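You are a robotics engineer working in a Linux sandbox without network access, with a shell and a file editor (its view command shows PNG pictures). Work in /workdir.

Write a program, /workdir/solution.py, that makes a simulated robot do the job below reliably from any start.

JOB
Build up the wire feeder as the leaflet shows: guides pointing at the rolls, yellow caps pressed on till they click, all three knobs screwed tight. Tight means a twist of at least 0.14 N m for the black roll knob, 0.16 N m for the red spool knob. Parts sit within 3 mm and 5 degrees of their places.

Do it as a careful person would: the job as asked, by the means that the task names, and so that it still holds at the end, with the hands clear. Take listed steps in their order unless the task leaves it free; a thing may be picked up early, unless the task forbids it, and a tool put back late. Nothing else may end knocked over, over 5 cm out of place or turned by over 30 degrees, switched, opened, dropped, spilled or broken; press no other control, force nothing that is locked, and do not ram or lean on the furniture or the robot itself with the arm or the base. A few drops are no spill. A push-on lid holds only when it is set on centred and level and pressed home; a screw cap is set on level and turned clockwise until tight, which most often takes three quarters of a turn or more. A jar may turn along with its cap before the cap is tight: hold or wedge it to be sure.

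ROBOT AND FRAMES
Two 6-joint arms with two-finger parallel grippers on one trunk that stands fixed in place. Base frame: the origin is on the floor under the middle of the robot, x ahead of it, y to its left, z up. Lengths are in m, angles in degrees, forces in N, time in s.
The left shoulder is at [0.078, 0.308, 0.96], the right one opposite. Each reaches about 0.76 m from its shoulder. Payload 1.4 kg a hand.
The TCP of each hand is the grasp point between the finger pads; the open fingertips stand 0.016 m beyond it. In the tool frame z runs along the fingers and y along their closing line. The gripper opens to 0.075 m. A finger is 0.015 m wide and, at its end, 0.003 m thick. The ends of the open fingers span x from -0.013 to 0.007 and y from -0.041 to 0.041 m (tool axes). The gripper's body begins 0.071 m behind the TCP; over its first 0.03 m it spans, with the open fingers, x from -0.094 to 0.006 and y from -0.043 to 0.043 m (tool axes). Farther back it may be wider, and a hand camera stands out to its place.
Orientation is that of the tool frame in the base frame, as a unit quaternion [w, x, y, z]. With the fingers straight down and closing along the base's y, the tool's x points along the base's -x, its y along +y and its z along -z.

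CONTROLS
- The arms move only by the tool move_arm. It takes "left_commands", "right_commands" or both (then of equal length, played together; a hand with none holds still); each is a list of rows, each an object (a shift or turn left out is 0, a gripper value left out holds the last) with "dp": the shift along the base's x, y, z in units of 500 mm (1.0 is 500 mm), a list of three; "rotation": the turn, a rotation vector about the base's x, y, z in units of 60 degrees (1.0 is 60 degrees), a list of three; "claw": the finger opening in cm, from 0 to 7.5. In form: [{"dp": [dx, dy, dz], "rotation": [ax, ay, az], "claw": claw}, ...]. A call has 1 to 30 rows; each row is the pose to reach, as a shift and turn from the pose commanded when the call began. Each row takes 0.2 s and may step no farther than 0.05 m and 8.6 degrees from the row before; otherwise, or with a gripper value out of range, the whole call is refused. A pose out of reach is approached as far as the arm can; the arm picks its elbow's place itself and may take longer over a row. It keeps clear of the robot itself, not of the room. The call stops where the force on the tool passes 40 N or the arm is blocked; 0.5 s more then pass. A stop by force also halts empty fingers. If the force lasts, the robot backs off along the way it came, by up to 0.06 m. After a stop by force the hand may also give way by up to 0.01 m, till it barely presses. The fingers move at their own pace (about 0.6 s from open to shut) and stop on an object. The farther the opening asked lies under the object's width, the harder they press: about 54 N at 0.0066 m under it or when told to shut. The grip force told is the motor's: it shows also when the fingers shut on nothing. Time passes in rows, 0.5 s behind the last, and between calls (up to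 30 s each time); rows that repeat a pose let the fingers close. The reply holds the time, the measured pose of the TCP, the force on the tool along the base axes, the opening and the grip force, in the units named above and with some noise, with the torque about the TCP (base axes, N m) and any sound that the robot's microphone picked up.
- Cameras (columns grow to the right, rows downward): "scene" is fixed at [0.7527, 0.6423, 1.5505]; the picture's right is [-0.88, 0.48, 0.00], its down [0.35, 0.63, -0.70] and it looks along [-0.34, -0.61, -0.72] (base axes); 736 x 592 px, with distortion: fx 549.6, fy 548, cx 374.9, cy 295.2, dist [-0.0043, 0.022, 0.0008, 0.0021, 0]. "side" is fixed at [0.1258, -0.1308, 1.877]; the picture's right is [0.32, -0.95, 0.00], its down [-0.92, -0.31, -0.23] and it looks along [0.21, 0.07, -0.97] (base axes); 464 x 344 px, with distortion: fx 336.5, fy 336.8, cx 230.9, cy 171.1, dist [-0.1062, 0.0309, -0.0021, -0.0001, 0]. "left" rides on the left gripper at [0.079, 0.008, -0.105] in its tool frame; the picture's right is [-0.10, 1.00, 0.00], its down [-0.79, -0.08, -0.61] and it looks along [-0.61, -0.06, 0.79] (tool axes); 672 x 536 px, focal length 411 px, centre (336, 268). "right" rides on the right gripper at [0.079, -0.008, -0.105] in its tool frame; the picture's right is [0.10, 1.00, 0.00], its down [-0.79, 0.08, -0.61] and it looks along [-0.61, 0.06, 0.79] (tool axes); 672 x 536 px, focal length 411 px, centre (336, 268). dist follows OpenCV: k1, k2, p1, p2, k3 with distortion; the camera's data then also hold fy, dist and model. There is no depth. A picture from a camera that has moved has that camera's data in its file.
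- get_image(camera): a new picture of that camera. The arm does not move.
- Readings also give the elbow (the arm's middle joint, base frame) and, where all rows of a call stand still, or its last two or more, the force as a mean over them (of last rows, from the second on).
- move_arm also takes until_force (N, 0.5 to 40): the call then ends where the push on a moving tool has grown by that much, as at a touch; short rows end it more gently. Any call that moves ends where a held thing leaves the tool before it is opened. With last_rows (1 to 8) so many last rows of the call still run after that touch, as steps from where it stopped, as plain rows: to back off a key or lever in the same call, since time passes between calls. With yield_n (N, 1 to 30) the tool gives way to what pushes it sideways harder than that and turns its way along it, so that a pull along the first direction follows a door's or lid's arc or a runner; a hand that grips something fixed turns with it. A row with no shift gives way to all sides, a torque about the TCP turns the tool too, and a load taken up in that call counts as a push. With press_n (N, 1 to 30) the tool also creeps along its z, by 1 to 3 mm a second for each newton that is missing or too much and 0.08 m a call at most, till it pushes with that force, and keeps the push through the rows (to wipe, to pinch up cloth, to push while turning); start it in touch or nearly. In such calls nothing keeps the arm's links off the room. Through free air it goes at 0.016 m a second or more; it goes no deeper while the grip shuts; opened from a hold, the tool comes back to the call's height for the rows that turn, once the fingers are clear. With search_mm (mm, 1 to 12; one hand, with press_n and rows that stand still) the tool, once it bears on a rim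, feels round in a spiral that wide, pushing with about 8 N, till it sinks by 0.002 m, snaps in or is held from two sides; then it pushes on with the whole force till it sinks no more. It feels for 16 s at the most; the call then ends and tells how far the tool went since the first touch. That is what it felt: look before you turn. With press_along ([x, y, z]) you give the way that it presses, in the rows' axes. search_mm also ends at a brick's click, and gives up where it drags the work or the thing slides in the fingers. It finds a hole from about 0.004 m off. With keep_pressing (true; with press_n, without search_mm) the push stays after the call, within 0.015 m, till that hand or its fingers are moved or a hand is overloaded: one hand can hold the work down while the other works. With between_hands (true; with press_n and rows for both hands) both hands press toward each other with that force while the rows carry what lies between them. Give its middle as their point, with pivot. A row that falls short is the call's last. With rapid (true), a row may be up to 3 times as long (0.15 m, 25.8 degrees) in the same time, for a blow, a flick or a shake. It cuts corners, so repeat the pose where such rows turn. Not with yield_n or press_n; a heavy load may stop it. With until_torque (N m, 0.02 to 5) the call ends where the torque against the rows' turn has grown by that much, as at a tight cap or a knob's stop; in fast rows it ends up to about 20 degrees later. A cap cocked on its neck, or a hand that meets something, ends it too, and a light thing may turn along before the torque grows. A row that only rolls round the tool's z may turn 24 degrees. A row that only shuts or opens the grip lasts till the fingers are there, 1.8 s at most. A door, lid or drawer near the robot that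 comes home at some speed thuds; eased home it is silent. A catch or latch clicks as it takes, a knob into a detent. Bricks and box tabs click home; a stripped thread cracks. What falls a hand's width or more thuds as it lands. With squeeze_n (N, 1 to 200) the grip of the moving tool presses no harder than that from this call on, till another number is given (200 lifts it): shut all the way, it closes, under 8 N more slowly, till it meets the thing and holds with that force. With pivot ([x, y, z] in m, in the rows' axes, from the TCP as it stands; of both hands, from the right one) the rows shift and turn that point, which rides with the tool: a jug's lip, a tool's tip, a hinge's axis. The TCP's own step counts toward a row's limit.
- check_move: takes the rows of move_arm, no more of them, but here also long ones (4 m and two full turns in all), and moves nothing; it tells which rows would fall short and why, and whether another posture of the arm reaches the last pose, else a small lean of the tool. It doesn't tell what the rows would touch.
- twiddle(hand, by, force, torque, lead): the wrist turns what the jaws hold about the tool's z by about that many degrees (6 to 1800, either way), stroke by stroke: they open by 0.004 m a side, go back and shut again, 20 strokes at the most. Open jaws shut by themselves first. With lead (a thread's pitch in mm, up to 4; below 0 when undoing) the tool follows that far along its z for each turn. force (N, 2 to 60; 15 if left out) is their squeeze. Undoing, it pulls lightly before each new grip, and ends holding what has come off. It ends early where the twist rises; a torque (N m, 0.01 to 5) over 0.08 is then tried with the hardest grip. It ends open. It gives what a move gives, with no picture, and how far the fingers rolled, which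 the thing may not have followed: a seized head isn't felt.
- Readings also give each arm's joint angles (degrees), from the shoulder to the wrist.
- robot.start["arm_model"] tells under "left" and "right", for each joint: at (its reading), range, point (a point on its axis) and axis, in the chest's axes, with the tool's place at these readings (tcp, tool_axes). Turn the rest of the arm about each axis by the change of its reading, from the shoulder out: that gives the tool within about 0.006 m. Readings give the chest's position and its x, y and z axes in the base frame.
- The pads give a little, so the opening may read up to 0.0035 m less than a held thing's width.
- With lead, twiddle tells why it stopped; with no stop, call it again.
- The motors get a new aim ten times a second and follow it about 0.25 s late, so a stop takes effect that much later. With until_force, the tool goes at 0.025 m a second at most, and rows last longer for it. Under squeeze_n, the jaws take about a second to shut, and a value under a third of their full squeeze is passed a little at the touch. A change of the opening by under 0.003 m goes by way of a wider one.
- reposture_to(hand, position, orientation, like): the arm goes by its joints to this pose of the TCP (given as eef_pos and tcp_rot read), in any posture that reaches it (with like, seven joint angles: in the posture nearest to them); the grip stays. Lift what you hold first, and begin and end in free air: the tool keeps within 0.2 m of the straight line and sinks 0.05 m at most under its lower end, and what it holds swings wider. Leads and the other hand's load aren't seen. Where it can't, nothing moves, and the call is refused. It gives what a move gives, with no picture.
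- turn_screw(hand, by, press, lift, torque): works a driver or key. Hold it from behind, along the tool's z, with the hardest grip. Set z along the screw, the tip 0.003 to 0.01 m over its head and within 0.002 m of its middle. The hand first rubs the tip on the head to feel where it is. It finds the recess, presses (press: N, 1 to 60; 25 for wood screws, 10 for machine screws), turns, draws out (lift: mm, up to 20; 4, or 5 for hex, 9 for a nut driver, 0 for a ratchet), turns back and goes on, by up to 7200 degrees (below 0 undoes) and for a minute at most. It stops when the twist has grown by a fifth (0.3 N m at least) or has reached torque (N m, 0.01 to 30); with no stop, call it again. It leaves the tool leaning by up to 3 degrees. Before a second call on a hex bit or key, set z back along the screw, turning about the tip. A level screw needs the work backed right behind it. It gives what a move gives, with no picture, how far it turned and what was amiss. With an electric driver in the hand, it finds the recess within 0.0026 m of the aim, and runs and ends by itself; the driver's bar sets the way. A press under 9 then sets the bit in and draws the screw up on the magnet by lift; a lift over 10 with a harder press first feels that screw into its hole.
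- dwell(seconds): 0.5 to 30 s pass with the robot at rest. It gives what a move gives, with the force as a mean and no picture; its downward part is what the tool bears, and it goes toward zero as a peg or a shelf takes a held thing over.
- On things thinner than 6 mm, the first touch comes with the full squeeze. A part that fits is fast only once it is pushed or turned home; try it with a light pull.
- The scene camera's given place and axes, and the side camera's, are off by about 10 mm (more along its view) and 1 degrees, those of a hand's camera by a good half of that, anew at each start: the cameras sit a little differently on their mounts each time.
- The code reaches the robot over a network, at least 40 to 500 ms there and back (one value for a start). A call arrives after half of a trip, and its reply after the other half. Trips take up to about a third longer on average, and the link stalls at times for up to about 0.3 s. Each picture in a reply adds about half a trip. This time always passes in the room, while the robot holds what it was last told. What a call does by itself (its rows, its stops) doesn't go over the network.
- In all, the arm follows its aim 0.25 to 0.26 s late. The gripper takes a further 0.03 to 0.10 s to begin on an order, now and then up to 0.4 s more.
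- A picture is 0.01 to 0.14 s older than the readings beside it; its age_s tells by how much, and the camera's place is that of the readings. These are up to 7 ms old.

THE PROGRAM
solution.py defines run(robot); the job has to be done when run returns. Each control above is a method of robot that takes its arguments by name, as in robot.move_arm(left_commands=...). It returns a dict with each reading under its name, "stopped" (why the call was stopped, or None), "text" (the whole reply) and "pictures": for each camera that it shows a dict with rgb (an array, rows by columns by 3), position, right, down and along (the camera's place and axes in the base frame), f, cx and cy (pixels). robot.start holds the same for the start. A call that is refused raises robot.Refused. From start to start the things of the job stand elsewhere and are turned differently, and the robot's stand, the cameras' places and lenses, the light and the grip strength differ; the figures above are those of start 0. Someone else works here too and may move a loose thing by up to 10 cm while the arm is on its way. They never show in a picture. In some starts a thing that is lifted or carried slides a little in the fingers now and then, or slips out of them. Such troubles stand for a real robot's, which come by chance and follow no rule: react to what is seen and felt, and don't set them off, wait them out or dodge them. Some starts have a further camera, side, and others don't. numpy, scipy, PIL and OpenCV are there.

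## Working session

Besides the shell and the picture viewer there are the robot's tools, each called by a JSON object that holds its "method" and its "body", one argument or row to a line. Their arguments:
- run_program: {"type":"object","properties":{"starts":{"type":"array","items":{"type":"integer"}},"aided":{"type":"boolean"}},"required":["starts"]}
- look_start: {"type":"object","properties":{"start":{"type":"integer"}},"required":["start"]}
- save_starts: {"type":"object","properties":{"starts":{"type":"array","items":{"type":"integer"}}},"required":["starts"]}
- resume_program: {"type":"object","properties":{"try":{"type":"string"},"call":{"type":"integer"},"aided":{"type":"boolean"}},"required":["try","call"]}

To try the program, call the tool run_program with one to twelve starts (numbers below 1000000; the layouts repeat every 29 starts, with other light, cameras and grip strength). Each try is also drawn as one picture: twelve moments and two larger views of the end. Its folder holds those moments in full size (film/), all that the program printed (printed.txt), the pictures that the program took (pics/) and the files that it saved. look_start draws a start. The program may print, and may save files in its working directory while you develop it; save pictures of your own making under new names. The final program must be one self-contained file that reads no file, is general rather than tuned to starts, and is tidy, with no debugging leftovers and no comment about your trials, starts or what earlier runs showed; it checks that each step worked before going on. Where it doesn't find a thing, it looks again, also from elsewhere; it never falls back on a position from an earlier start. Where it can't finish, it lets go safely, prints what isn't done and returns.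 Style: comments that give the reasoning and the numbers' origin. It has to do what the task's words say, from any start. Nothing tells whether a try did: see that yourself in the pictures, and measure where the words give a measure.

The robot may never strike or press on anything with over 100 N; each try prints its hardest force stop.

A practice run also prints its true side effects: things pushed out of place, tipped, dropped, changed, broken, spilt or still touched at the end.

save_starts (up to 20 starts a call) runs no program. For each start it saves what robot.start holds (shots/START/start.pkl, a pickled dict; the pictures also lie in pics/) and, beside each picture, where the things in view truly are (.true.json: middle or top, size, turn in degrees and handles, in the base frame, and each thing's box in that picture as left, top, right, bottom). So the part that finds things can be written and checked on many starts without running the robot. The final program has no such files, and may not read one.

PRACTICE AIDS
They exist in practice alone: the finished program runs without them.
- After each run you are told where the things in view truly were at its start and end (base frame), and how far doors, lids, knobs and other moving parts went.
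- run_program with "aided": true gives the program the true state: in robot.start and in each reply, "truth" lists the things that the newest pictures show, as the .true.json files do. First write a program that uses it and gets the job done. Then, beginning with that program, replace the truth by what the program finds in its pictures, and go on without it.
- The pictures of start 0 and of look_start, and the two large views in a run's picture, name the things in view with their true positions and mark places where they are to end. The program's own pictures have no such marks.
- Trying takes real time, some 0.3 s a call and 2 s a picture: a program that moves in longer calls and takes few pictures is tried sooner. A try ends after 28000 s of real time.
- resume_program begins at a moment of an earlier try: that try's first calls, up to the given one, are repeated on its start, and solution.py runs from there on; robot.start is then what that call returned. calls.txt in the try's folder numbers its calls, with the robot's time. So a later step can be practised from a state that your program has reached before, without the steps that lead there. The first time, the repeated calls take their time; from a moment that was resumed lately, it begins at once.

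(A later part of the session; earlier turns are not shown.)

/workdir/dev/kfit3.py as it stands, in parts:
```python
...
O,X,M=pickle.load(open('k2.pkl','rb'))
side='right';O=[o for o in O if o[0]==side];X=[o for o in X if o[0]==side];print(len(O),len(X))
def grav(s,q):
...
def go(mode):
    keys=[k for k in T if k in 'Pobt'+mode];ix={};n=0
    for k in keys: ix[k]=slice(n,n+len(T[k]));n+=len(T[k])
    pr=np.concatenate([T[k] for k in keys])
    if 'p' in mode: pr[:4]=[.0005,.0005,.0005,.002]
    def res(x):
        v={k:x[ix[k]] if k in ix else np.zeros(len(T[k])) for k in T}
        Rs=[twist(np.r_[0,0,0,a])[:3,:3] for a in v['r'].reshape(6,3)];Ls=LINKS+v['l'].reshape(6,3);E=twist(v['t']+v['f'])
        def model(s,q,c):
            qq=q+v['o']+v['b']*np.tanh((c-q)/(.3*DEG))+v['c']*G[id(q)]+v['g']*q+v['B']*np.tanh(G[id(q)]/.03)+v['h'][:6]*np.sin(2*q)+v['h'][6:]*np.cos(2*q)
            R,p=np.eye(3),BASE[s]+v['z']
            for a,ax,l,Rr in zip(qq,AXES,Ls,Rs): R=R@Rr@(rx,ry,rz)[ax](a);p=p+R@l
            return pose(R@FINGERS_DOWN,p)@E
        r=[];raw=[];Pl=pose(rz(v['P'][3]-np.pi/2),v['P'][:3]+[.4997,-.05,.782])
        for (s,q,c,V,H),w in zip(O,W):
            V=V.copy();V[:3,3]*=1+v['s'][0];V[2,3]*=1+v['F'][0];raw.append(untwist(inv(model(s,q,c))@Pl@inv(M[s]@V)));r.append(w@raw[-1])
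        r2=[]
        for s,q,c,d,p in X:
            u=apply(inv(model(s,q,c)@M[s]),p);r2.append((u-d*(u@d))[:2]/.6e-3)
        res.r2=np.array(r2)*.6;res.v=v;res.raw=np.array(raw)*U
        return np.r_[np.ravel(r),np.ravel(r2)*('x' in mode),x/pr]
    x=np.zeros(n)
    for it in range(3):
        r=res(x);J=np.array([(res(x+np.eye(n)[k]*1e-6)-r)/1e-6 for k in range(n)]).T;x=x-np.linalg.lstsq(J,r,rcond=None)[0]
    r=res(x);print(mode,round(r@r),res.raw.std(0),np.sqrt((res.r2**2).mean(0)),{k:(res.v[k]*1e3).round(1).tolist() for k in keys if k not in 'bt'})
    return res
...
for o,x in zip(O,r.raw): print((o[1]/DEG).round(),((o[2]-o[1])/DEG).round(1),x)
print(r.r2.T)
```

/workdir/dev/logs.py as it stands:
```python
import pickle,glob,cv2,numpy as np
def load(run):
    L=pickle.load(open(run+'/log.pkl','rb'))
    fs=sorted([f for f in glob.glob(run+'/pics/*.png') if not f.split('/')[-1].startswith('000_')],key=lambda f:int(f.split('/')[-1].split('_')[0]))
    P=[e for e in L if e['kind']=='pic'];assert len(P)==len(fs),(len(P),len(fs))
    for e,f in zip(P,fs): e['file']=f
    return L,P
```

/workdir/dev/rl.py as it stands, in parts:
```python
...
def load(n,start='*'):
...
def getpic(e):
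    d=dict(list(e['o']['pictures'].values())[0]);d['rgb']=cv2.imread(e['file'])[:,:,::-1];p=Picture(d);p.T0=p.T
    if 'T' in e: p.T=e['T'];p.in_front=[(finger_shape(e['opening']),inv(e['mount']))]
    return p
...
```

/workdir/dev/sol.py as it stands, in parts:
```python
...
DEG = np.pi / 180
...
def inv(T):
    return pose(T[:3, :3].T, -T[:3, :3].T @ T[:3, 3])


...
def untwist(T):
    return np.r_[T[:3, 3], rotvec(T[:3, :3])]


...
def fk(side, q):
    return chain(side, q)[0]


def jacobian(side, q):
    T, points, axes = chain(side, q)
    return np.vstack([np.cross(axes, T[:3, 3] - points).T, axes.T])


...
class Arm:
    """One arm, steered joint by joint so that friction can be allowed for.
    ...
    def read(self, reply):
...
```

```bash
cd /workdir/dev; sed -i "s/^side='right';/side=sys.argv.pop(1);O=[o for o in O if np.sqrt(np.diag(np.linalg.inv(o[4]))[3:]).max()<.0012];/; /^for o,x in zip(O,r.raw)/d; s/for it in range(3)/for it in range(4)/" kfit3.py; for s in right left; do python kfit3.py $s xpz xpzs xpzc xpzl xpzr xpzg xpzf xpzB xpzh xpzF; done
```

```text
1 8
xpz 15 [0. 0. 0. 0. 0. 0.] [0.39 0.34] {'P': [0.3, 0.5, -0.1, 0.8], 'o': [-5.1, -22.6, -3.4, -6.3, 19.6, 69.3], 'z': [-5.9, 1.8, -9.7]}
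xpzs 9 [0. 0. 0. 0. 0. 0.] [0.26 0.26] {'P': [0.0, 0.2, 0.0, -0.1], 'o': [-6.7, -10.9, -3.5, -20.0, 19.2, 70.9], 's': [-19.1], 'z': [-7.1, 3.1, -6.6]}
xpzc 11 [0. 0. 0. 0. 0. 0.] [0.27 0.34] {'P': [0.0, 0.4, -0.1, 0.3], 'o': [-5.0, -28.8, 5.3, -26.4, 18.9, 68.9], 'c': [-0.0, 0.5, 1.5, 6.9, 4.0, 0.1], 'z': [-5.7, 1.8, -4.7]}
xpzl 9 [0. 0. 0. 0. 0. 0.] [0.27 0.24] {'P': [0.0, 0.3, -0.1, -0.1], 'o': [-4.9, -10.6, 3.2, -25.4, 17.5, 66.5], 'l': [-0.8, 0.2, -0.5, -0.2, 0.2, 0.1, -0.2, 0.2, -0.5, -0.0, 0.2, 1.1, -0.0, 0.3, 1.5, 0.6, -0.8, 1.5], 'z': [-5.3, 1.2, -5.5]}
xpzr 10 [0. 0. 0. 0. 0. 0.] [0.28 0.2 ] {'P': [0.2, 0.2, -0.0, 0.4], 'o': [0.4, -12.9, -1.1, -13.9, 6.7, 67.1], 'r': [8.2, -1.4, 0.0, 3.4, -0.5, -0.2, 1.0, -0.0, -0.6, 3.8, -0.6, -2.3, 0.3, -1.3, 2.9, 0.3, -1.2, 2.7], 'z': [-6.9, -0.4, -5.4]}
xpzg 11 [0. 0. 0. 0. 0. 0.] [0.27 0.32] {'P': [0.0, 0.4, -0.0, 0.2], 'o': [-5.1, -32.5, 7.9, -25.1, 18.8, 72.1], 'g': [0.4, 6.2, -4.4, -13.7, -11.5, 3.5], 'z': [-5.6, 2.0, -7.7]}
xpzf 9 [0. 0. 0. 0. 0. 0.] [0.28 0.23] {'P': [0.0, 0.3, -0.1, -0.0], 'o': [-4.9, -11.1, 4.8, -21.9, 23.4, 60.2], 'f': [-0.3, -1.2, -3.4, -0.1, -7.5, -6.4], 'z': [-5.2, 1.2, -5.3]}
xpzB 11 [0. 0. 0. 0. 0. 0.] [0.25 0.32] {'P': [0.1, 0.3, -0.1, 0.7], 'o': [-3.9, -17.8, 9.5, -27.2, 22.0, 68.6], 'B': [-0.0, -0.7, 0.4, 3.3, 4.3, -1.0], 'z': [-5.9, 1.0, -4.3]}
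xpzh 7 [0. 0. 0. 0. 0. 0.] [0.17 0.16] {'P': [0.1, 0.1, -0.0, 0.2], 'o': [-9.0, -23.4, 7.6, -15.6, 17.0, 71.1], 'h': [-2.0, -1.6, -1.2, -1.2, -0.7, 3.0, 7.5, -2.7, -2.1, -6.9, 0.7, 0.7], 'z': [-5.8, 0.9, -7.4]}
xpzF 14 [0. 0. 0. 0. 0. 0.] [0.36 0.36] {'P': [0.2, 0.5, -0.1, 0.4], 'o': [-6.7, -20.6, -2.5, -9.2, 20.0, 70.7], 'F': [-9.2], 'z': [-5.7, 2.4, -9.2]}
[[ 0.59  0.07 -0.64  0.15  0.07  0.07  0.27 -0.43]
 [-0.78  0.45 -0.04 -0.09  0.36 -0.13  0.05  0.27]]
1 10
xpz 18 [0. 0. 0. 0. 0. 0.] [0.32 0.45] {'P': [0.1, 0.1, 0.0, 0.0], 'o': [-10.1, -9.9, -20.3, -1.5, 33.2, -34.7], 'z': [-8.5, -3.4, -8.3]}
xpzs 18 [0. 0. 0. 0. 0. 0.] [0.31 0.44] {'P': [0.1, 0.1, 0.0, -0.0], 'o': [-10.2, -11.1, -21.0, 0.5, 33.1, -34.7], 's': [1.6], 'z': [-8.5, -3.4, -8.8]}
xpzc 17 [0. 0. 0. 0. 0. 0.] [0.35 0.41] {'P': [-0.0, 0.2, 0.1, 0.2], 'o': [-9.8, -18.3, -11.8, -2.3, 33.5, -34.8], 'c': [0.0, 0.5, -1.4, 4.3, -1.2, -0.2], 'z': [-8.7, -3.7, -8.4]}
xpzl 11 [0. 0. 0. 0. 0. 0.] [0.26 0.31] {'P': [0.0, 0.1, -0.1, -0.0], 'o': [-9.3, -6.3, -19.0, -7.7, 34.2, -37.7], 'l': [-0.1, -0.6, -0.4, 0.2, -0.6, -1.5, 1.6, -0.6, 0.6, -0.9, -0.6, 0.4, -0.9, -0.6, 0.1, 0.5, -0.5, 0.1], 'z': [-8.0, -1.3, -4.3]}
xpzr 12 [0. 0. 0. 0. 0. 0.] [0.23 0.32] {'P': [-0.1, 0.0, -0.0, 0.3], 'o': [-9.7, -7.2, -18.9, 4.6, 33.1, -27.5], 'r': [3.9, -2.4, -0.4, 0.6, -0.3, -0.3, -2.7, -0.8, -7.0, 2.0, 0.2, 1.3, 1.3, -3.8, -1.9, 1.3, -4.3, -1.1], 'z': [-7.7, -2.4, -6.9]}
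xpzg 16 [0. 0. 0. 0. 0. 0.] [0.34 0.4 ] {'P': [0.0, 0.1, -0.0, -0.0], 'o': [-9.8, -19.1, -20.2, 2.3, 33.3, -31.7], 'g': [2.3, 5.0, 1.4, -2.2, 16.2, -8.3], 'z': [-7.7, -3.6, -10.1]}
xpzf 13 [0. 0. 0. 0. 0. 0.] [0.3  0.39] {'P': [0.1, 0.2, -0.1, -0.2], 'o': [-9.5, -9.3, -19.2, -0.3, 26.0, -33.3], 'f': [-0.4, -0.7, -0.2, -6.6, -6.6, 4.6], 'z': [-7.8, -2.3, -7.7]}
xpzB 18 [0. 0. 0. 0. 0. 0.] [0.32 0.45] {'P': [0.0, 0.1, 0.0, 0.1], 'o': [-10.0, -9.4, -19.1, -2.3, 33.1, -34.7], 'B': [-0.0, -0.4, -0.8, 0.4, -0.3, -0.3], 'z': [-8.7, -3.4, -8.0]}
xpzh 14 [0. 0. 0. 0. 0. 0.] [0.3 0.4] {'P': [0.0, 0.1, 0.0, 0.1], 'o': [-13.5, -14.9, -14.4, 3.0, 33.5, -28.4], 'h': [-0.7, -2.3, -0.2, 2.8, 3.0, -3.2, 4.4, -0.5, -1.9, -1.6, 1.3, -5.6], 'z': [-7.6, -4.1, -9.4]}
xpzF 18 [0. 0. 0. 0. 0. 0.] [0.32 0.44] {'P': [0.1, 0.1, 0.0, 0.0], 'o': [-10.2, -10.6, -20.7, -0.4, 33.1, -34.7], 'F': [0.9], 'z': [-8.5, -3.4, -8.6]}
[[-0.23  0.66 -0.04 -0.31 -0.14  0.01  0.24 -0.15 -0.45 -0.33]
 [-0.23  0.56 -0.08 -0.35 -0.48 -0.15  0.74  0.73 -0.11 -0.36]]
```

```bash
cd /workdir/dev; sed -i "s/max()<.0012/max()<.004/; s/^print(r.r2.T)//" kfit3.py; python kfit3.py right xpz xpzs xpzc xpzl xpzr xpzg xpzf xpzB | cut -c1-330;  python kfit3.py left xpz xpzs xpzc xpzl xpzr| cut -c1-330
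```

```text
45 8
xpz 860 [0.94 0.6  0.89 0.12 0.21 0.15] [0.52 0.4 ] {'P': [0.5, 1.7, -0.1, 3.3], 'o': [-6.5, -1.5, 17.1, -52.8, 21.8, 72.6], 'z': [-7.1, 2.4, 2.0]}
xpzs 830 [0.84 0.56 0.94 0.12 0.21 0.15] [0.53 0.43] {'P': [0.5, 2.1, -0.1, 3.3], 'o': [-6.2, -0.1, 16.1, -53.6, 21.7, 72.4], 's': [4.6], 'z': [-7.4, 2.2, 2.7]}
xpzc 749 [0.81 0.61 0.95 0.11 0.16 0.15] [0.32 0.6 ] {'P': [0.3, 1.6, -0.0, 4.0], 'o': [-7.2, -14.0, 5.8, -53.1, 21.7, 73.9], 'c': [0.0, 0.8, 2.7, 3.2, -3.6, 9.0], 'z': [-7.0, 2.7, 2.9]}
xpzl 610 [0.63 0.5  0.82 0.11 0.2  0.15] [0.28 0.53] {'P': [-0.1, 0.1, -0.1, 0.9], 'o': [-10.2, 5.3, 6.5, -49.5, 20.8, 73.6], 'l': [-1.7, -0.2, 0.0, -0.0, -0.2, -1.7, -0.8, -0.2, -1.0, 0.2, -0.2, 4.2, 0.2, 4.0, 1.2, 0.1, -0.4, 1.2], 'z': [-5.2, 0.6, 0.3]}
xpzr 475 [0.79 0.55 0.86 0.07 0.17 0.1 ] [0.52 0.49] {'P': [-0.1, -0.0, -0.5, -0.7], 'o': [-8.5, 19.3, 13.9, -46.4, 28.3, 69.4], 'r': [-3.7, -21.9, -0.3, 4.3, 0.8, -0.5, -0.6, 0.6, 0.4, -2.6, -1.9, -1.2, 1.1, -7.6, -2.7, 1.1, 2.8, 2.8], 'z': [-8.7, 1.7, 1.4]}
xpzg 711 [0.7  0.56 0.89 0.11 0.17 0.16] [0.31 0.48] {'P': [0.4, 0.4, -0.1, 2.4], 'o': [-6.3, -3.7, 12.0, -52.7, 21.6, 73.3], 'g': [-4.7, -2.7, -8.2, -11.5, 2.1, -0.5], 'z': [-7.5, 1.9, -0.1]}
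xpzf 851 [0.93 0.6  0.89 0.12 0.21 0.15] [0.51 0.4 ] {'P': [0.5, 1.7, -0.1, 3.3], 'o': [-6.5, -1.2, 16.8, -52.7, 21.8, 64.9], 'f': [0.1, -0.5, -3.1, 2.7, -1.1, -7.5], 'z': [-7.1, 2.4, 1.9]}
xpzB 778 [0.88 0.59 0.88 0.11 0.19 0.15] [0.42 0.49] {'P': [0.5, 2.1, -0.0, 4.3], 'o': [-7.1, 1.2, 13.1, -52.2, 21.9, 74.1], 'B': [-0.0, 0.0, 0.5, 1.6, -1.6, 2.0], 'z': [-7.8, 2.8, 3.4]}
14 10
xpz 132 [0.33 0.44 0.52 0.06 0.09 0.09] [0.77 0.57] {'P': [0.3, -0.7, -0.4, -1.7], 'o': [-10.1, 3.2, -5.3, -33.8, 32.5, -34.5], 'z': [-9.4, -3.2, -1.1]}
xpzs 132 [0.31 0.43 0.52 0.06 0.09 0.09] [0.77 0.57] {'P': [0.3, -0.7, -0.4, -1.8], 'o': [-10.2, 3.3, -5.2, -34.0, 32.5, -34.5], 's': [1.2], 'z': [-9.4, -3.1, -1.0]}
xpzc 125 [0.29 0.47 0.49 0.07 0.09 0.09] [0.71 0.58] {'P': [0.3, -0.4, -0.2, -2.3], 'o': [-9.9, -9.8, 1.8, -34.2, 32.4, -35.4], 'c': [0.0, 0.7, -0.4, 1.4, 3.0, 9.2], 'z': [-8.8, -3.3, -1.3]}
xpzl 89 [0.27 0.31 0.32 0.06 0.08 0.09] [0.56 0.57] {'P': [0.2, 0.5, -0.0, -1.4], 'o': [-8.8, 9.2, -8.8, -37.1, 32.9, -36.5], 'l': [-4.2, 0.2, 0.1, 0.2, 0.2, -1.0, 0.3, 0.2, -0.3, 0.8, 0.2, -0.2, 0.8, -3.3, 1.4, -0.0, -0.4, 1.4], 'z': [-7.2, -1.4, 1.0]}
xpzr 80 [0.34 0.27 0.31 0.05 0.1  0.06] [0.57 0.53] {'P': [-0.2, -0.2, -0.6, 0.1], 'o': [-6.0, 19.1, -8.3, -23.3, 22.0, -30.6], 'r': [-1.5, -14.3, -0.2, 3.2, 0.8, -0.8, 0.1, -0.3, -3.6, 0.9, -0.9, 1.5, 0.9, -14.6, 1.1, 0.9, 3.4, -1.2], 'z': [-9.8, -2.0, -0.1]}
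```

```bash
cd /workdir/dev; python - <<'E'
from rl import *
L,P=load(12)
pq=None
for i,e in enumerate(L):
    if 'n' in e: n=e['n']
    if n<126 or n>172: continue
    if e.get('tag') in('sent','look'):
        q=e['q']/DEG
        print(n,e['tag'][0],len(L[i-1]['kw'].get('right_commands',[])),'dq',q-(q if pq is None else pq),'lead',(e['cmd']-e['q'])/DEG,'q3 %.0f'%q[2],*(['lag',(e['lag'][:,:3].T.ravel()/DEG).round(1)] if 'lag' in e else []));pq=q
for e in L:
    if e['kind']=='move_arm' and 'search_mm' in e['kw']: print(e['n'],[k for k in e['o'] if 'left' not in k],e['o']['t'],e['o']['text'][:100])
E
grep -n "" ../runs/012_start0/calls.txt | sed -n '52,58p;80,86p;165,179p' | cut -c1-150
```

```text
126 s 7 dq [0. 0. 0. 0. 0. 0.] lead [ 0.37  1.49 -0.99 -0.59  0.7   0.92] q3 -39 lag [ 0.   0.2 -1.7  1.6 -2.9  0.2]
127 s 4 dq [ 0.08 -0.34  0.91 -0.22 -0.49 -0.81] lead [ 0.29 -1.46  1.26 -0.4  -0.59 -0.73] q3 -38 lag [ 0.   0.2 -1.7  1.5 -2.9  0.2]
128 s 4 dq [0.08 0.17 0.78 1.41 0.29 0.8 ] lead [0.2  1.59 0.47 1.   0.9  0.93] q3 -37 lag [ 0.   0.2 -1.7  1.5 -2.9  0.2]
129 s 1 dq [-0.    0.09  0.02  0.43  0.1   0.1 ] lead [0.2  1.49 0.45 0.57 0.8  0.83] q3 -37 lag [ 0.   0.2 -1.7  1.5 -2.9  0.2]
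130 l 0 dq [ 0.04  0.03 -0.03  0.07 -0.05  0.06] lead [0.16 1.47 0.48 0.5  0.86 0.77] q3 -37
131 s 5 dq [-0.17 -2.12 -3.47  5.41 -0.26 -0.45] lead [ 0.08 -2.13 -1.3   1.26 -0.55 -0.86] q3 -41 lag [ 0.   0.2 -1.7  1.5 -2.9  0.2]
132 s 4 dq [  0.1  -11.07  -7.8   16.38   0.01   0.49] lead [-0.04 -0.86 -1.42  2.38 -0.51  0.9 ] q3 -49 lag [ 0.   0.2 -1.9  1.5 -1.9  0.2]
133 s 6 dq [27.68  0.19  0.98  0.49  0.99 -1.1 ] lead [-0.49  2.79 -2.48  2.84  0.25 -0.58] q3 -48 lag [ 0.   0.2 -1.3  1.5 -1.6  0.2]
134 s 7 dq [ -0.3    5.89   7.78 -11.62  -0.71   1.01] lead [-0.41  1.51 -0.07 -0.59 -0.82  0.89] q3 -40 lag [ 0.  -0.2 -1.3  2.3 -1.6  0.2]
135 l 0 dq [ 0.04 -0.02  0.03  0.07 -0.01  0.06] lead [-0.45  1.53 -0.1  -0.67 -0.8   0.83] q3 -40
136 s 6 dq [-0.38 -0.36  2.21 -2.33  0.35 -0.57] lead [-0.49 -1.62  0.21 -0.94  0.91 -0.75] q3 -38 lag [-0.2 -0.2 -1.3  1.8 -1.6  0.1]
137 l 0 dq [ 0.05  0.05 -0.05  0.09  0.03 -0.1 ] lead [-0.53 -1.68  0.26 -1.03  0.88 -0.65] q3 -38
138 s 4 dq [-0.08 -0.06  0.34 -0.4   0.16  1.2 ] lead [-0.45 -1.69  0.12 -0.98  0.93  0.84] q3 -37 lag [-0.2 -0.2 -1.3  1.8 -1.6  0.1]
139 s 4 dq [-0.06 -0.2   0.59 -0.5  -0.3  -0.8 ] lead [-0.39 -1.49 -0.5  -0.48 -0.59 -0.82] q3 -37 lag [-0.2 -0.2 -1.3  1.8 -1.6  0.1]
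140 s 4 dq [-0.    0.1  -1.    1.9   0.51  0.7 ] lead [-0.39 -1.59 -1.25  0.95  0.72  0.94] q3 -38 lag [-0.2 -0.2 -1.3  1.8 -1.6  0.1]
141 s 10 dq [-0.04  0.38  4.52 -6.66  0.09  0.3 ] lead [-0.35 -1.97 -5.77  7.61  0.64  0.64] q3 -33 lag [-0.2 -0.2 -1.3  1.8 -1.6  0.1]
142 l 0 dq [ 0.06  0.08 -0.09  0.1  -0.05  0.05] lead [-0.41 -2.04 -5.69  7.51  0.69  0.59] q3 -33
143 s 1 dq [-0.05  0.24  0.14 -1.27 -0.34 -0.06] lead [-0.37 -2.28 -5.83  8.78  1.02  0.65] q3 -33 lag [-0.2 -0.2 -1.3  1.8 -1.6  0.1]
144 s 1 dq [-0.04 -0.03 -0.11  0.91  0.38  0.11] lead [ -0.34  -2.98 -11.75  14.71   0.88   0.71] q3 -33 lag [-0.2 -0.2 -1.3  1.8 -1.6  0.1]
146 l 0 dq [  0.03  -5.42 -12.79  17.68   0.09   0.07] lead [-0.04 -0.4  -0.48  1.37 -0.5  -0.76] q3 -46
147 s 2 dq [-0.07  0.22 -0.88  2.37  0.43  0.62] lead [ 0.05  1.9  -3.04  2.04  0.65  0.81] q3 -47 lag [-0.2 -0.2 -1.3  1.8 -1.6  0.1]
148 s 10 dq [-51.23   2.41  -7.91  -8.22  -1.81 -11.09] lead [ 0.62  2.44 -2.51 -0.2  -0.5  -1.29] q3 -55 lag [-0.2 -0.2 -1.3  1.8 -2.5  0.1]
149 s 8 dq [  0.17   2.64  17.09 -17.93   0.5   -0.59] lead [ 0.49  1.7  -0.27 -0.14  0.82 -0.77] q3 -38 lag [ 0.3 -0.2 -1.3  2.2 -2.5  0.1]
150 l 0 dq [ 0.06 -0.03  0.04 -0.   -0.05  0.04] lead [ 0.42  1.73 -0.31 -0.13  0.87 -0.81] q3 -38
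151 s 5 dq [  0.06   7.04 -19.72   6.93  -0.34   0.73] lead [ 0.31  2.57 -2.51  1.72 -0.46  0.84] q3 -57 lag [ 0.3  0.2 -1.3  1.9 -2.5 -0.1]
152 s 7 dq [ -0.04   2.46  10.15 -11.64   0.41  -0.78] lead [ 0.35  1.91 -0.3  -0.49  0.76 -0.91] q3 -47 lag [ 0.3  0.2 -1.3  2.3 -2.5 -0.1]
153 s 4 dq [-0.   -0.03 -1.67 -0.35 -0.23  1.01] lead [ 0.35 -1.66 -1.03 -0.29 -0.65  0.62] q3 -49 lag [ 0.3  0.2 -1.3  2.1 -2.5 -0.2]
154 l 0 dq [ 0.06 -0.03  0.03  0.05 -0.09  0.12] lead [ 0.3  -1.63 -1.05 -0.34 -0.56  0.5 ] q3 -49
155 s 8 dq [-0.07  1.69  1.8  -2.55  0.49 -0.92] lead [ 0.34  2.11 -0.44  0.02  0.72 -0.64] q3 -47 lag [ 0.3  0.2 -1.3  2.1 -2.5 -0.2]
156 s 4 dq [ 0.05  0.36 -1.16  1.15 -0.29  1.08] lead [ 0.29  1.77 -1.57  1.19 -0.63  0.82] q3 -48 lag [ 0.3  0.2 -1.3  2.1 -2.5 -0.4]
157 s 4 dq [ 0.02 -0.46  0.63 -0.49 -0.19 -0.98] lead [ 0.27 -1.16 -0.04 -0.39 -0.44 -0.74] q3 -48 lag [ 0.3  0.2 -1.3  2.1 -2.5 -0.4]
158 s 1 dq [-0.01  0.1  -0.2   0.1  -0.    0.  ] lead [ 0.28 -1.26  0.16 -0.5  -0.44 -0.74] q3 -48 lag [ 0.3  0.2 -1.3  2.1 -2.5 -0.4]
159 l 0 dq [ 0.05  0.   -0.    0.03 -0.02  0.07] lead [ 0.23 -1.26  0.16 -0.53 -0.42 -0.81] q3 -48
160 s 5 dq [ 0.   -1.03 -4.29  5.89  0.23  0.61] lead [ 0.13 -2.13 -1.37  1.13  0.84  0.81] q3 -52 lag [ 0.3  0.2 -1.3  2.1 -2.5 -0.4]
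161 s 4 dq [  0.14 -10.32  -8.31  15.9    0.08  -0.78] lead [ 0.05 -2.17  1.26  1.33  0.7  -0.59] q3 -60 lag [ 0.3  0.2 -1.8  2.1 -1.8 -0.4]
162 s 12 dq [ 50.36 -22.51  41.4  -16.79   3.33   9.79] lead [-0.24 -2.09  0.87 -1.29  0.46  1.28] q3 -19 lag [ 0.3  0.2 -2.   2.1  0.  -0.4]
163 s 6 dq [  0.2    3.42   9.41 -12.    -0.31   0.49] lead [-0.38  1.19  0.28 -0.62 -0.87  0.77] q3 -10 lag [ 0.3 -0.1 -2.1  2.1  0.   0.4]
164 l 0 dq [ 0.08  0.06 -0.07  0.09 -0.14 -0.  ] lead [-0.46  1.13  0.34 -0.71 -0.73  0.78] q3 -10
165 s 7 dq [-0.15 -0.25  1.28 -2.18  0.21 -1.08] lead [-0.41 -2.13  0.82 -0.83  0.44 -0.73] q3 -8 lag [ 0.3 -0.1 -2.1  1.5  0.   0.3]
166 l 0 dq [ 0.07  0.13 -0.25  0.21 -0.01  0.04] lead [-0.48 -2.25  1.08 -1.04  0.45 -0.77] q3 -9
167 s 4 dq [-0.86 -0.34  0.65 -0.41  0.22  1.06] lead [-0.17 -1.96  0.75 -0.84  0.58  0.91] q3 -8 lag [-0.1 -0.1 -2.1  1.5  0.   0.6]
168 s 4 dq [ 0.01  0.69 -0.07  0.04 -0.2  -0.9 ] lead [-0.18  0.96  0.81 -0.87 -0.52 -0.72] q3 -8 lag [-0.1 -0.1 -2.1  1.5  0.   0.6]
169 s 4 dq [-0.   -0.36  0.19 -0.23  0.21  0.9 ] lead [-0.18 -2.28  0.62 -0.65  0.57  0.91] q3 -8 lag [-0.1 -0.1 -2.1  1.5  0.   0.6]
170 s 10 dq [-0.27 -0.51  2.57 -3.62  0.41  0.98] lead [ 0.09 -1.77 -1.95  2.97  0.15 -0.07] q3 -5 lag [-0.1 -0.1 -2.1  1.5  0.   0.6]
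171 l 0 dq [ 0.05  0.08 -0.17  0.16  0.01  0.03] lead [ 0.04 -1.86 -1.78  2.82  0.15 -0.11] q3 -5
54 ['stopped', 'text', 't', 'right_eef_pos', 'right_tcp_rot', 'right_wrist_force', 'right_mean force', 'right_torque', 'right_gripper_width', 'right_gripper_force', 'right_joint angles', 'right_elbow', "right joints allow a turn about the tool's z of", 'the right tool went since the first touch', 'chest position', 'chest axes', 'pictures'] 114.8 t: 114.8
left_eef_pos: [0.2235, 0.3764, 1.0501]
left_tcp_rot: [0.084, -0.217, 0.972, 0.017]
left_wri
83 ['stopped', 'text', 't', 'right_eef_pos', 'right_tcp_rot', 'right_wrist_force', 'right_mean force', 'right_torque', 'right_gripper_width', 'right_gripper_force', 'right_joint angles', 'right_elbow', "right joints allow a turn about the tool's z of", 'the right tool went since the first touch', 'chest position', 'chest axes', 'pictures'] 171.9 t: 171.9
left_eef_pos: [0.223, 0.3758, 1.05]
left_tcp_rot: [0.083, -0.217, 0.972, 0.016]
left_wrist_
112 ['stopped', 'text', 't', 'right_eef_pos', 'right_tcp_rot', 'right_wrist_force', 'right_mean force', 'right_torque', 'right_gripper_width', 'right_gripper_force', 'right_joint angles', 'right_elbow', "right joints allow a turn about the tool's z of", 'the right tool went since the first touch', 'chest position', 'chest axes', 'pictures'] 225.7 t: 225.7
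left_eef_pos: [0.2226, 0.3756, 1.0501]
left_tcp_rot: [0.082, -0.216, 0.973, 0.015]
left_wri
141 ['stopped', 'text', 't', 'right_eef_pos', 'right_tcp_rot', 'right_wrist_force', 'right_mean force', 'right_torque', 'right_gripper_width', 'right_gripper_force', 'right_joint angles', 'right_elbow', "right joints allow a turn about the tool's z of", 'the right tool went since the first touch', 'chest position', 'chest axes', 'pictures'] 282.2 t: 282.2
left_eef_pos: [0.2224, 0.3752, 1.0504]
left_tcp_rot: [0.083, -0.215, 0.973, 0.014]
left_wri
170 ['stopped', 'text', 't', 'right_eef_pos', 'right_tcp_rot', 'right_wrist_force', 'right_mean force', 'right_torque', 'right_gripper_width', 'right_gripper_force', 'right_joint angles', 'right_elbow', "right joints allow a turn about the tool's z of", 'the right tool went since the first touch', 'chest position', 'chest axes', 'pictures'] 338.7 t: 338.7
left_eef_pos: [0.2222, 0.375, 1.0505]
left_tcp_rot: [0.082, -0.215, 0.973, 0.014]
left_wris
52:52 94.4 s move_arm
53:53 95.9 s move_arm
54:54 114.8 s move_arm
55:55 114.9 s get_image
56:56 116.2 s move_arm
57:57 117.2 s move_arm
58:58 118.2 s reposture_to
80:80 152.1 s move_arm
81:81 153.6 s move_arm
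82:82 155.1 s move_arm
83:83 171.9 s move_arm
84:84 172.1 s get_image
85:85 173.3 s move_arm
86:86 174.4 s move_arm
165:165 315.1 s move_arm
166:166 315.3 s get_image
167:167 316.9 s move_arm
168:168 318.4 s move_arm
169:169 319.9 s move_arm
170:170 338.7 s move_arm
171:171 338.9 s get_image
172:172 353.1 s twiddle
173:173 353.3 s get_image
174:174 426.1 s twiddle
175:175 426.2 s get_image
176:176 427.4 s move_arm
177:177 428.3 s move_arm
178:178 429.9 s reposture_to
179:179 430.1 s get_image
```

```bash
cd /workdir/dev; python - <<'E'
from rl import *
L,P=load(12)
A=[];B=[];Q=[];ok=True;X={'left':[],'right':[]};C=[]
for i,e in enumerate(L):
    if e['kind']=='move_arm' and 'press_n' in e['kw']: ok=False
    if e['kind']=='reposture_to': ok=True
    if e.get('tag')=='sent':
        s=e['side'];o=L[i-1]['o']
        if L[i+1]['kind']=='get_image': X[s].append(inv(fk(s,e['q']))@getpic(L[i+1]).T0)
        if ok and s=='right':
            A.append(e['cmd']-e['q']);B.append(jacobian(s,e['q']).T@np.r_[o[s+'_wrist_force'],o[s+'_torque']]);Q.append(e['q'])
            if s+'_mean force' in o: C.append(np.array(o[s+'_mean force'])-o[s+'_wrist_force'])
A,B,Q=map(np.array,(A,B,Q));print(np.std(C,0))
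for j in range(6):
    M=np.c_[A[:,j],np.ones(len(A)),Q[:,2]];c=np.linalg.lstsq(M,B[:,j],rcond=None)[0];print(j,c,(B[:,j]-M@c).std())
F=np.array([np.r_[e['o']['left_wrist_force'],e['o']['left_torque']] for e in L[120:] if e['kind']=='move_arm']);print(F.mean(0),np.diff(F,axis=0).std(0)/1.41)
class R:start=L[0]['o']
for s in X:
    a=Arm(R,s,None);D=np.array([untwist(x@inv(a.nominal_mount)) for x in X[s]])*U;print(s,len(D),D.mean(0),D.std(0))
print([(k,v) for e in L if e.get('n')==54 for k,v in e['o'].items() if 'allow' in k or 'touch' in k])
import logs
for run in ('006_start0','007_start58'):
  L2,P2=logs.load('../runs/'+run)
  for s in X:
    a=Arm(R,s,None);D=[]
    for e in P2:
        if e['side']==s and s in e['o']['pictures']: a.read(e['last']);D.append(untwist(inv(fk(s,a.q))@getpic(e).T@inv(a.nominal_mount))*U)
    print(s,len(D),np.mean(D,0),np.std(D,0))
print(L[0]['o']['arm_model']['right'])
E
```

```text
[0.68 0.59 0.52]
0 [-29.81   0.03  -0.04] 0.3380433463789078
1 [ 2.55 -0.07  0.04] 0.9609409098507722
2 [-44.02  -0.09   0.33] 0.9595735746810451
3 [18.28  0.05 -0.02] 0.9513554133607316
4 [-2.6   0.04  0.  ] 0.10957718265194012
5 [-2.98  0.    0.03] 0.08385712377069476
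[ 0.24 -0.09  0.04  0.03 -0.01  0.03] [0.58 0.42 0.51 0.02 0.02 0.02]
left 6 [-0.04  0.2  -0.03  0.05 -0.   -0.13] [0.3  0.14 0.15 0.04 0.04 0.06]
right 36 [ 0.12  0.3  -0.03  0.02  0.05 -0.09] [0.33 0.19 0.16 0.05 0.05 0.04]
[("right joints allow a turn about the tool's z of", [190.0, -50.0]), ('the right tool went since the first touch', [-0.0001, -0.0002, 0.0])]
left 28 [-0.59  0.22  0.21  0.03 -0.1  -0.08] [0.69 0.89 0.29 0.17 0.16 0.16]
right 46 [-0.29  0.39 -0.03 -0.02 -0.04 -0.06] [0.7  0.81 0.26 0.18 0.17 0.23]
left 9 [ 0.57 -0.34 -0.1   0.02 -0.   -0.03] [0.37 0.35 0.16 0.03 0.03 0.01]
right 4 [-0.2  -0.04 -0.09  0.01  0.04 -0.01] [0.06 0.02 0.08 0.01 0.01 0.01]
{'at': [23.8, 4.05, 0.0, 90.49, 85.29, 89.41, 23.13], 'range': [[-148.0, 173.0], [-88.0, 118.0], [0.0, 0.0], [2.0, 175.0], [-88.0, 88.0], [2.0, 178.0], [-118.0, 118.0]], 'point': [[0.06, -0.3, -0.0409], [0.0783, -0.2919, 0.0], [0.0783, -0.2919, 0.0], [0.0954, -0.2844, 0.2633], [0.3232, -0.1839, 0.3038], [0.3595, -0.1679, 0.2299], [0.3233, -0.1835, 0.1945]], 'axis': [[0.0, 0.0, 1.0], [-0.4035, 0.915, 0.0], [0.0, 0.0, 0.0], [-0.4035, 0.915, 0.0], [-0.4035, 0.915, 0.0], [-0.915, -0.4035, -0.0029], [-0.0015, 0.0106, -0.9999]], 'slides': [False, False, False, False, False, False, False], 'tcp': [0.2791, -0.1826, 0.0635], 'tool_axes': [[-0.9999, -0.0116, 0.0014], [-0.0116, 0.9999, 0.0106], [-0.0015, 0.0106, -0.9999]]}
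```

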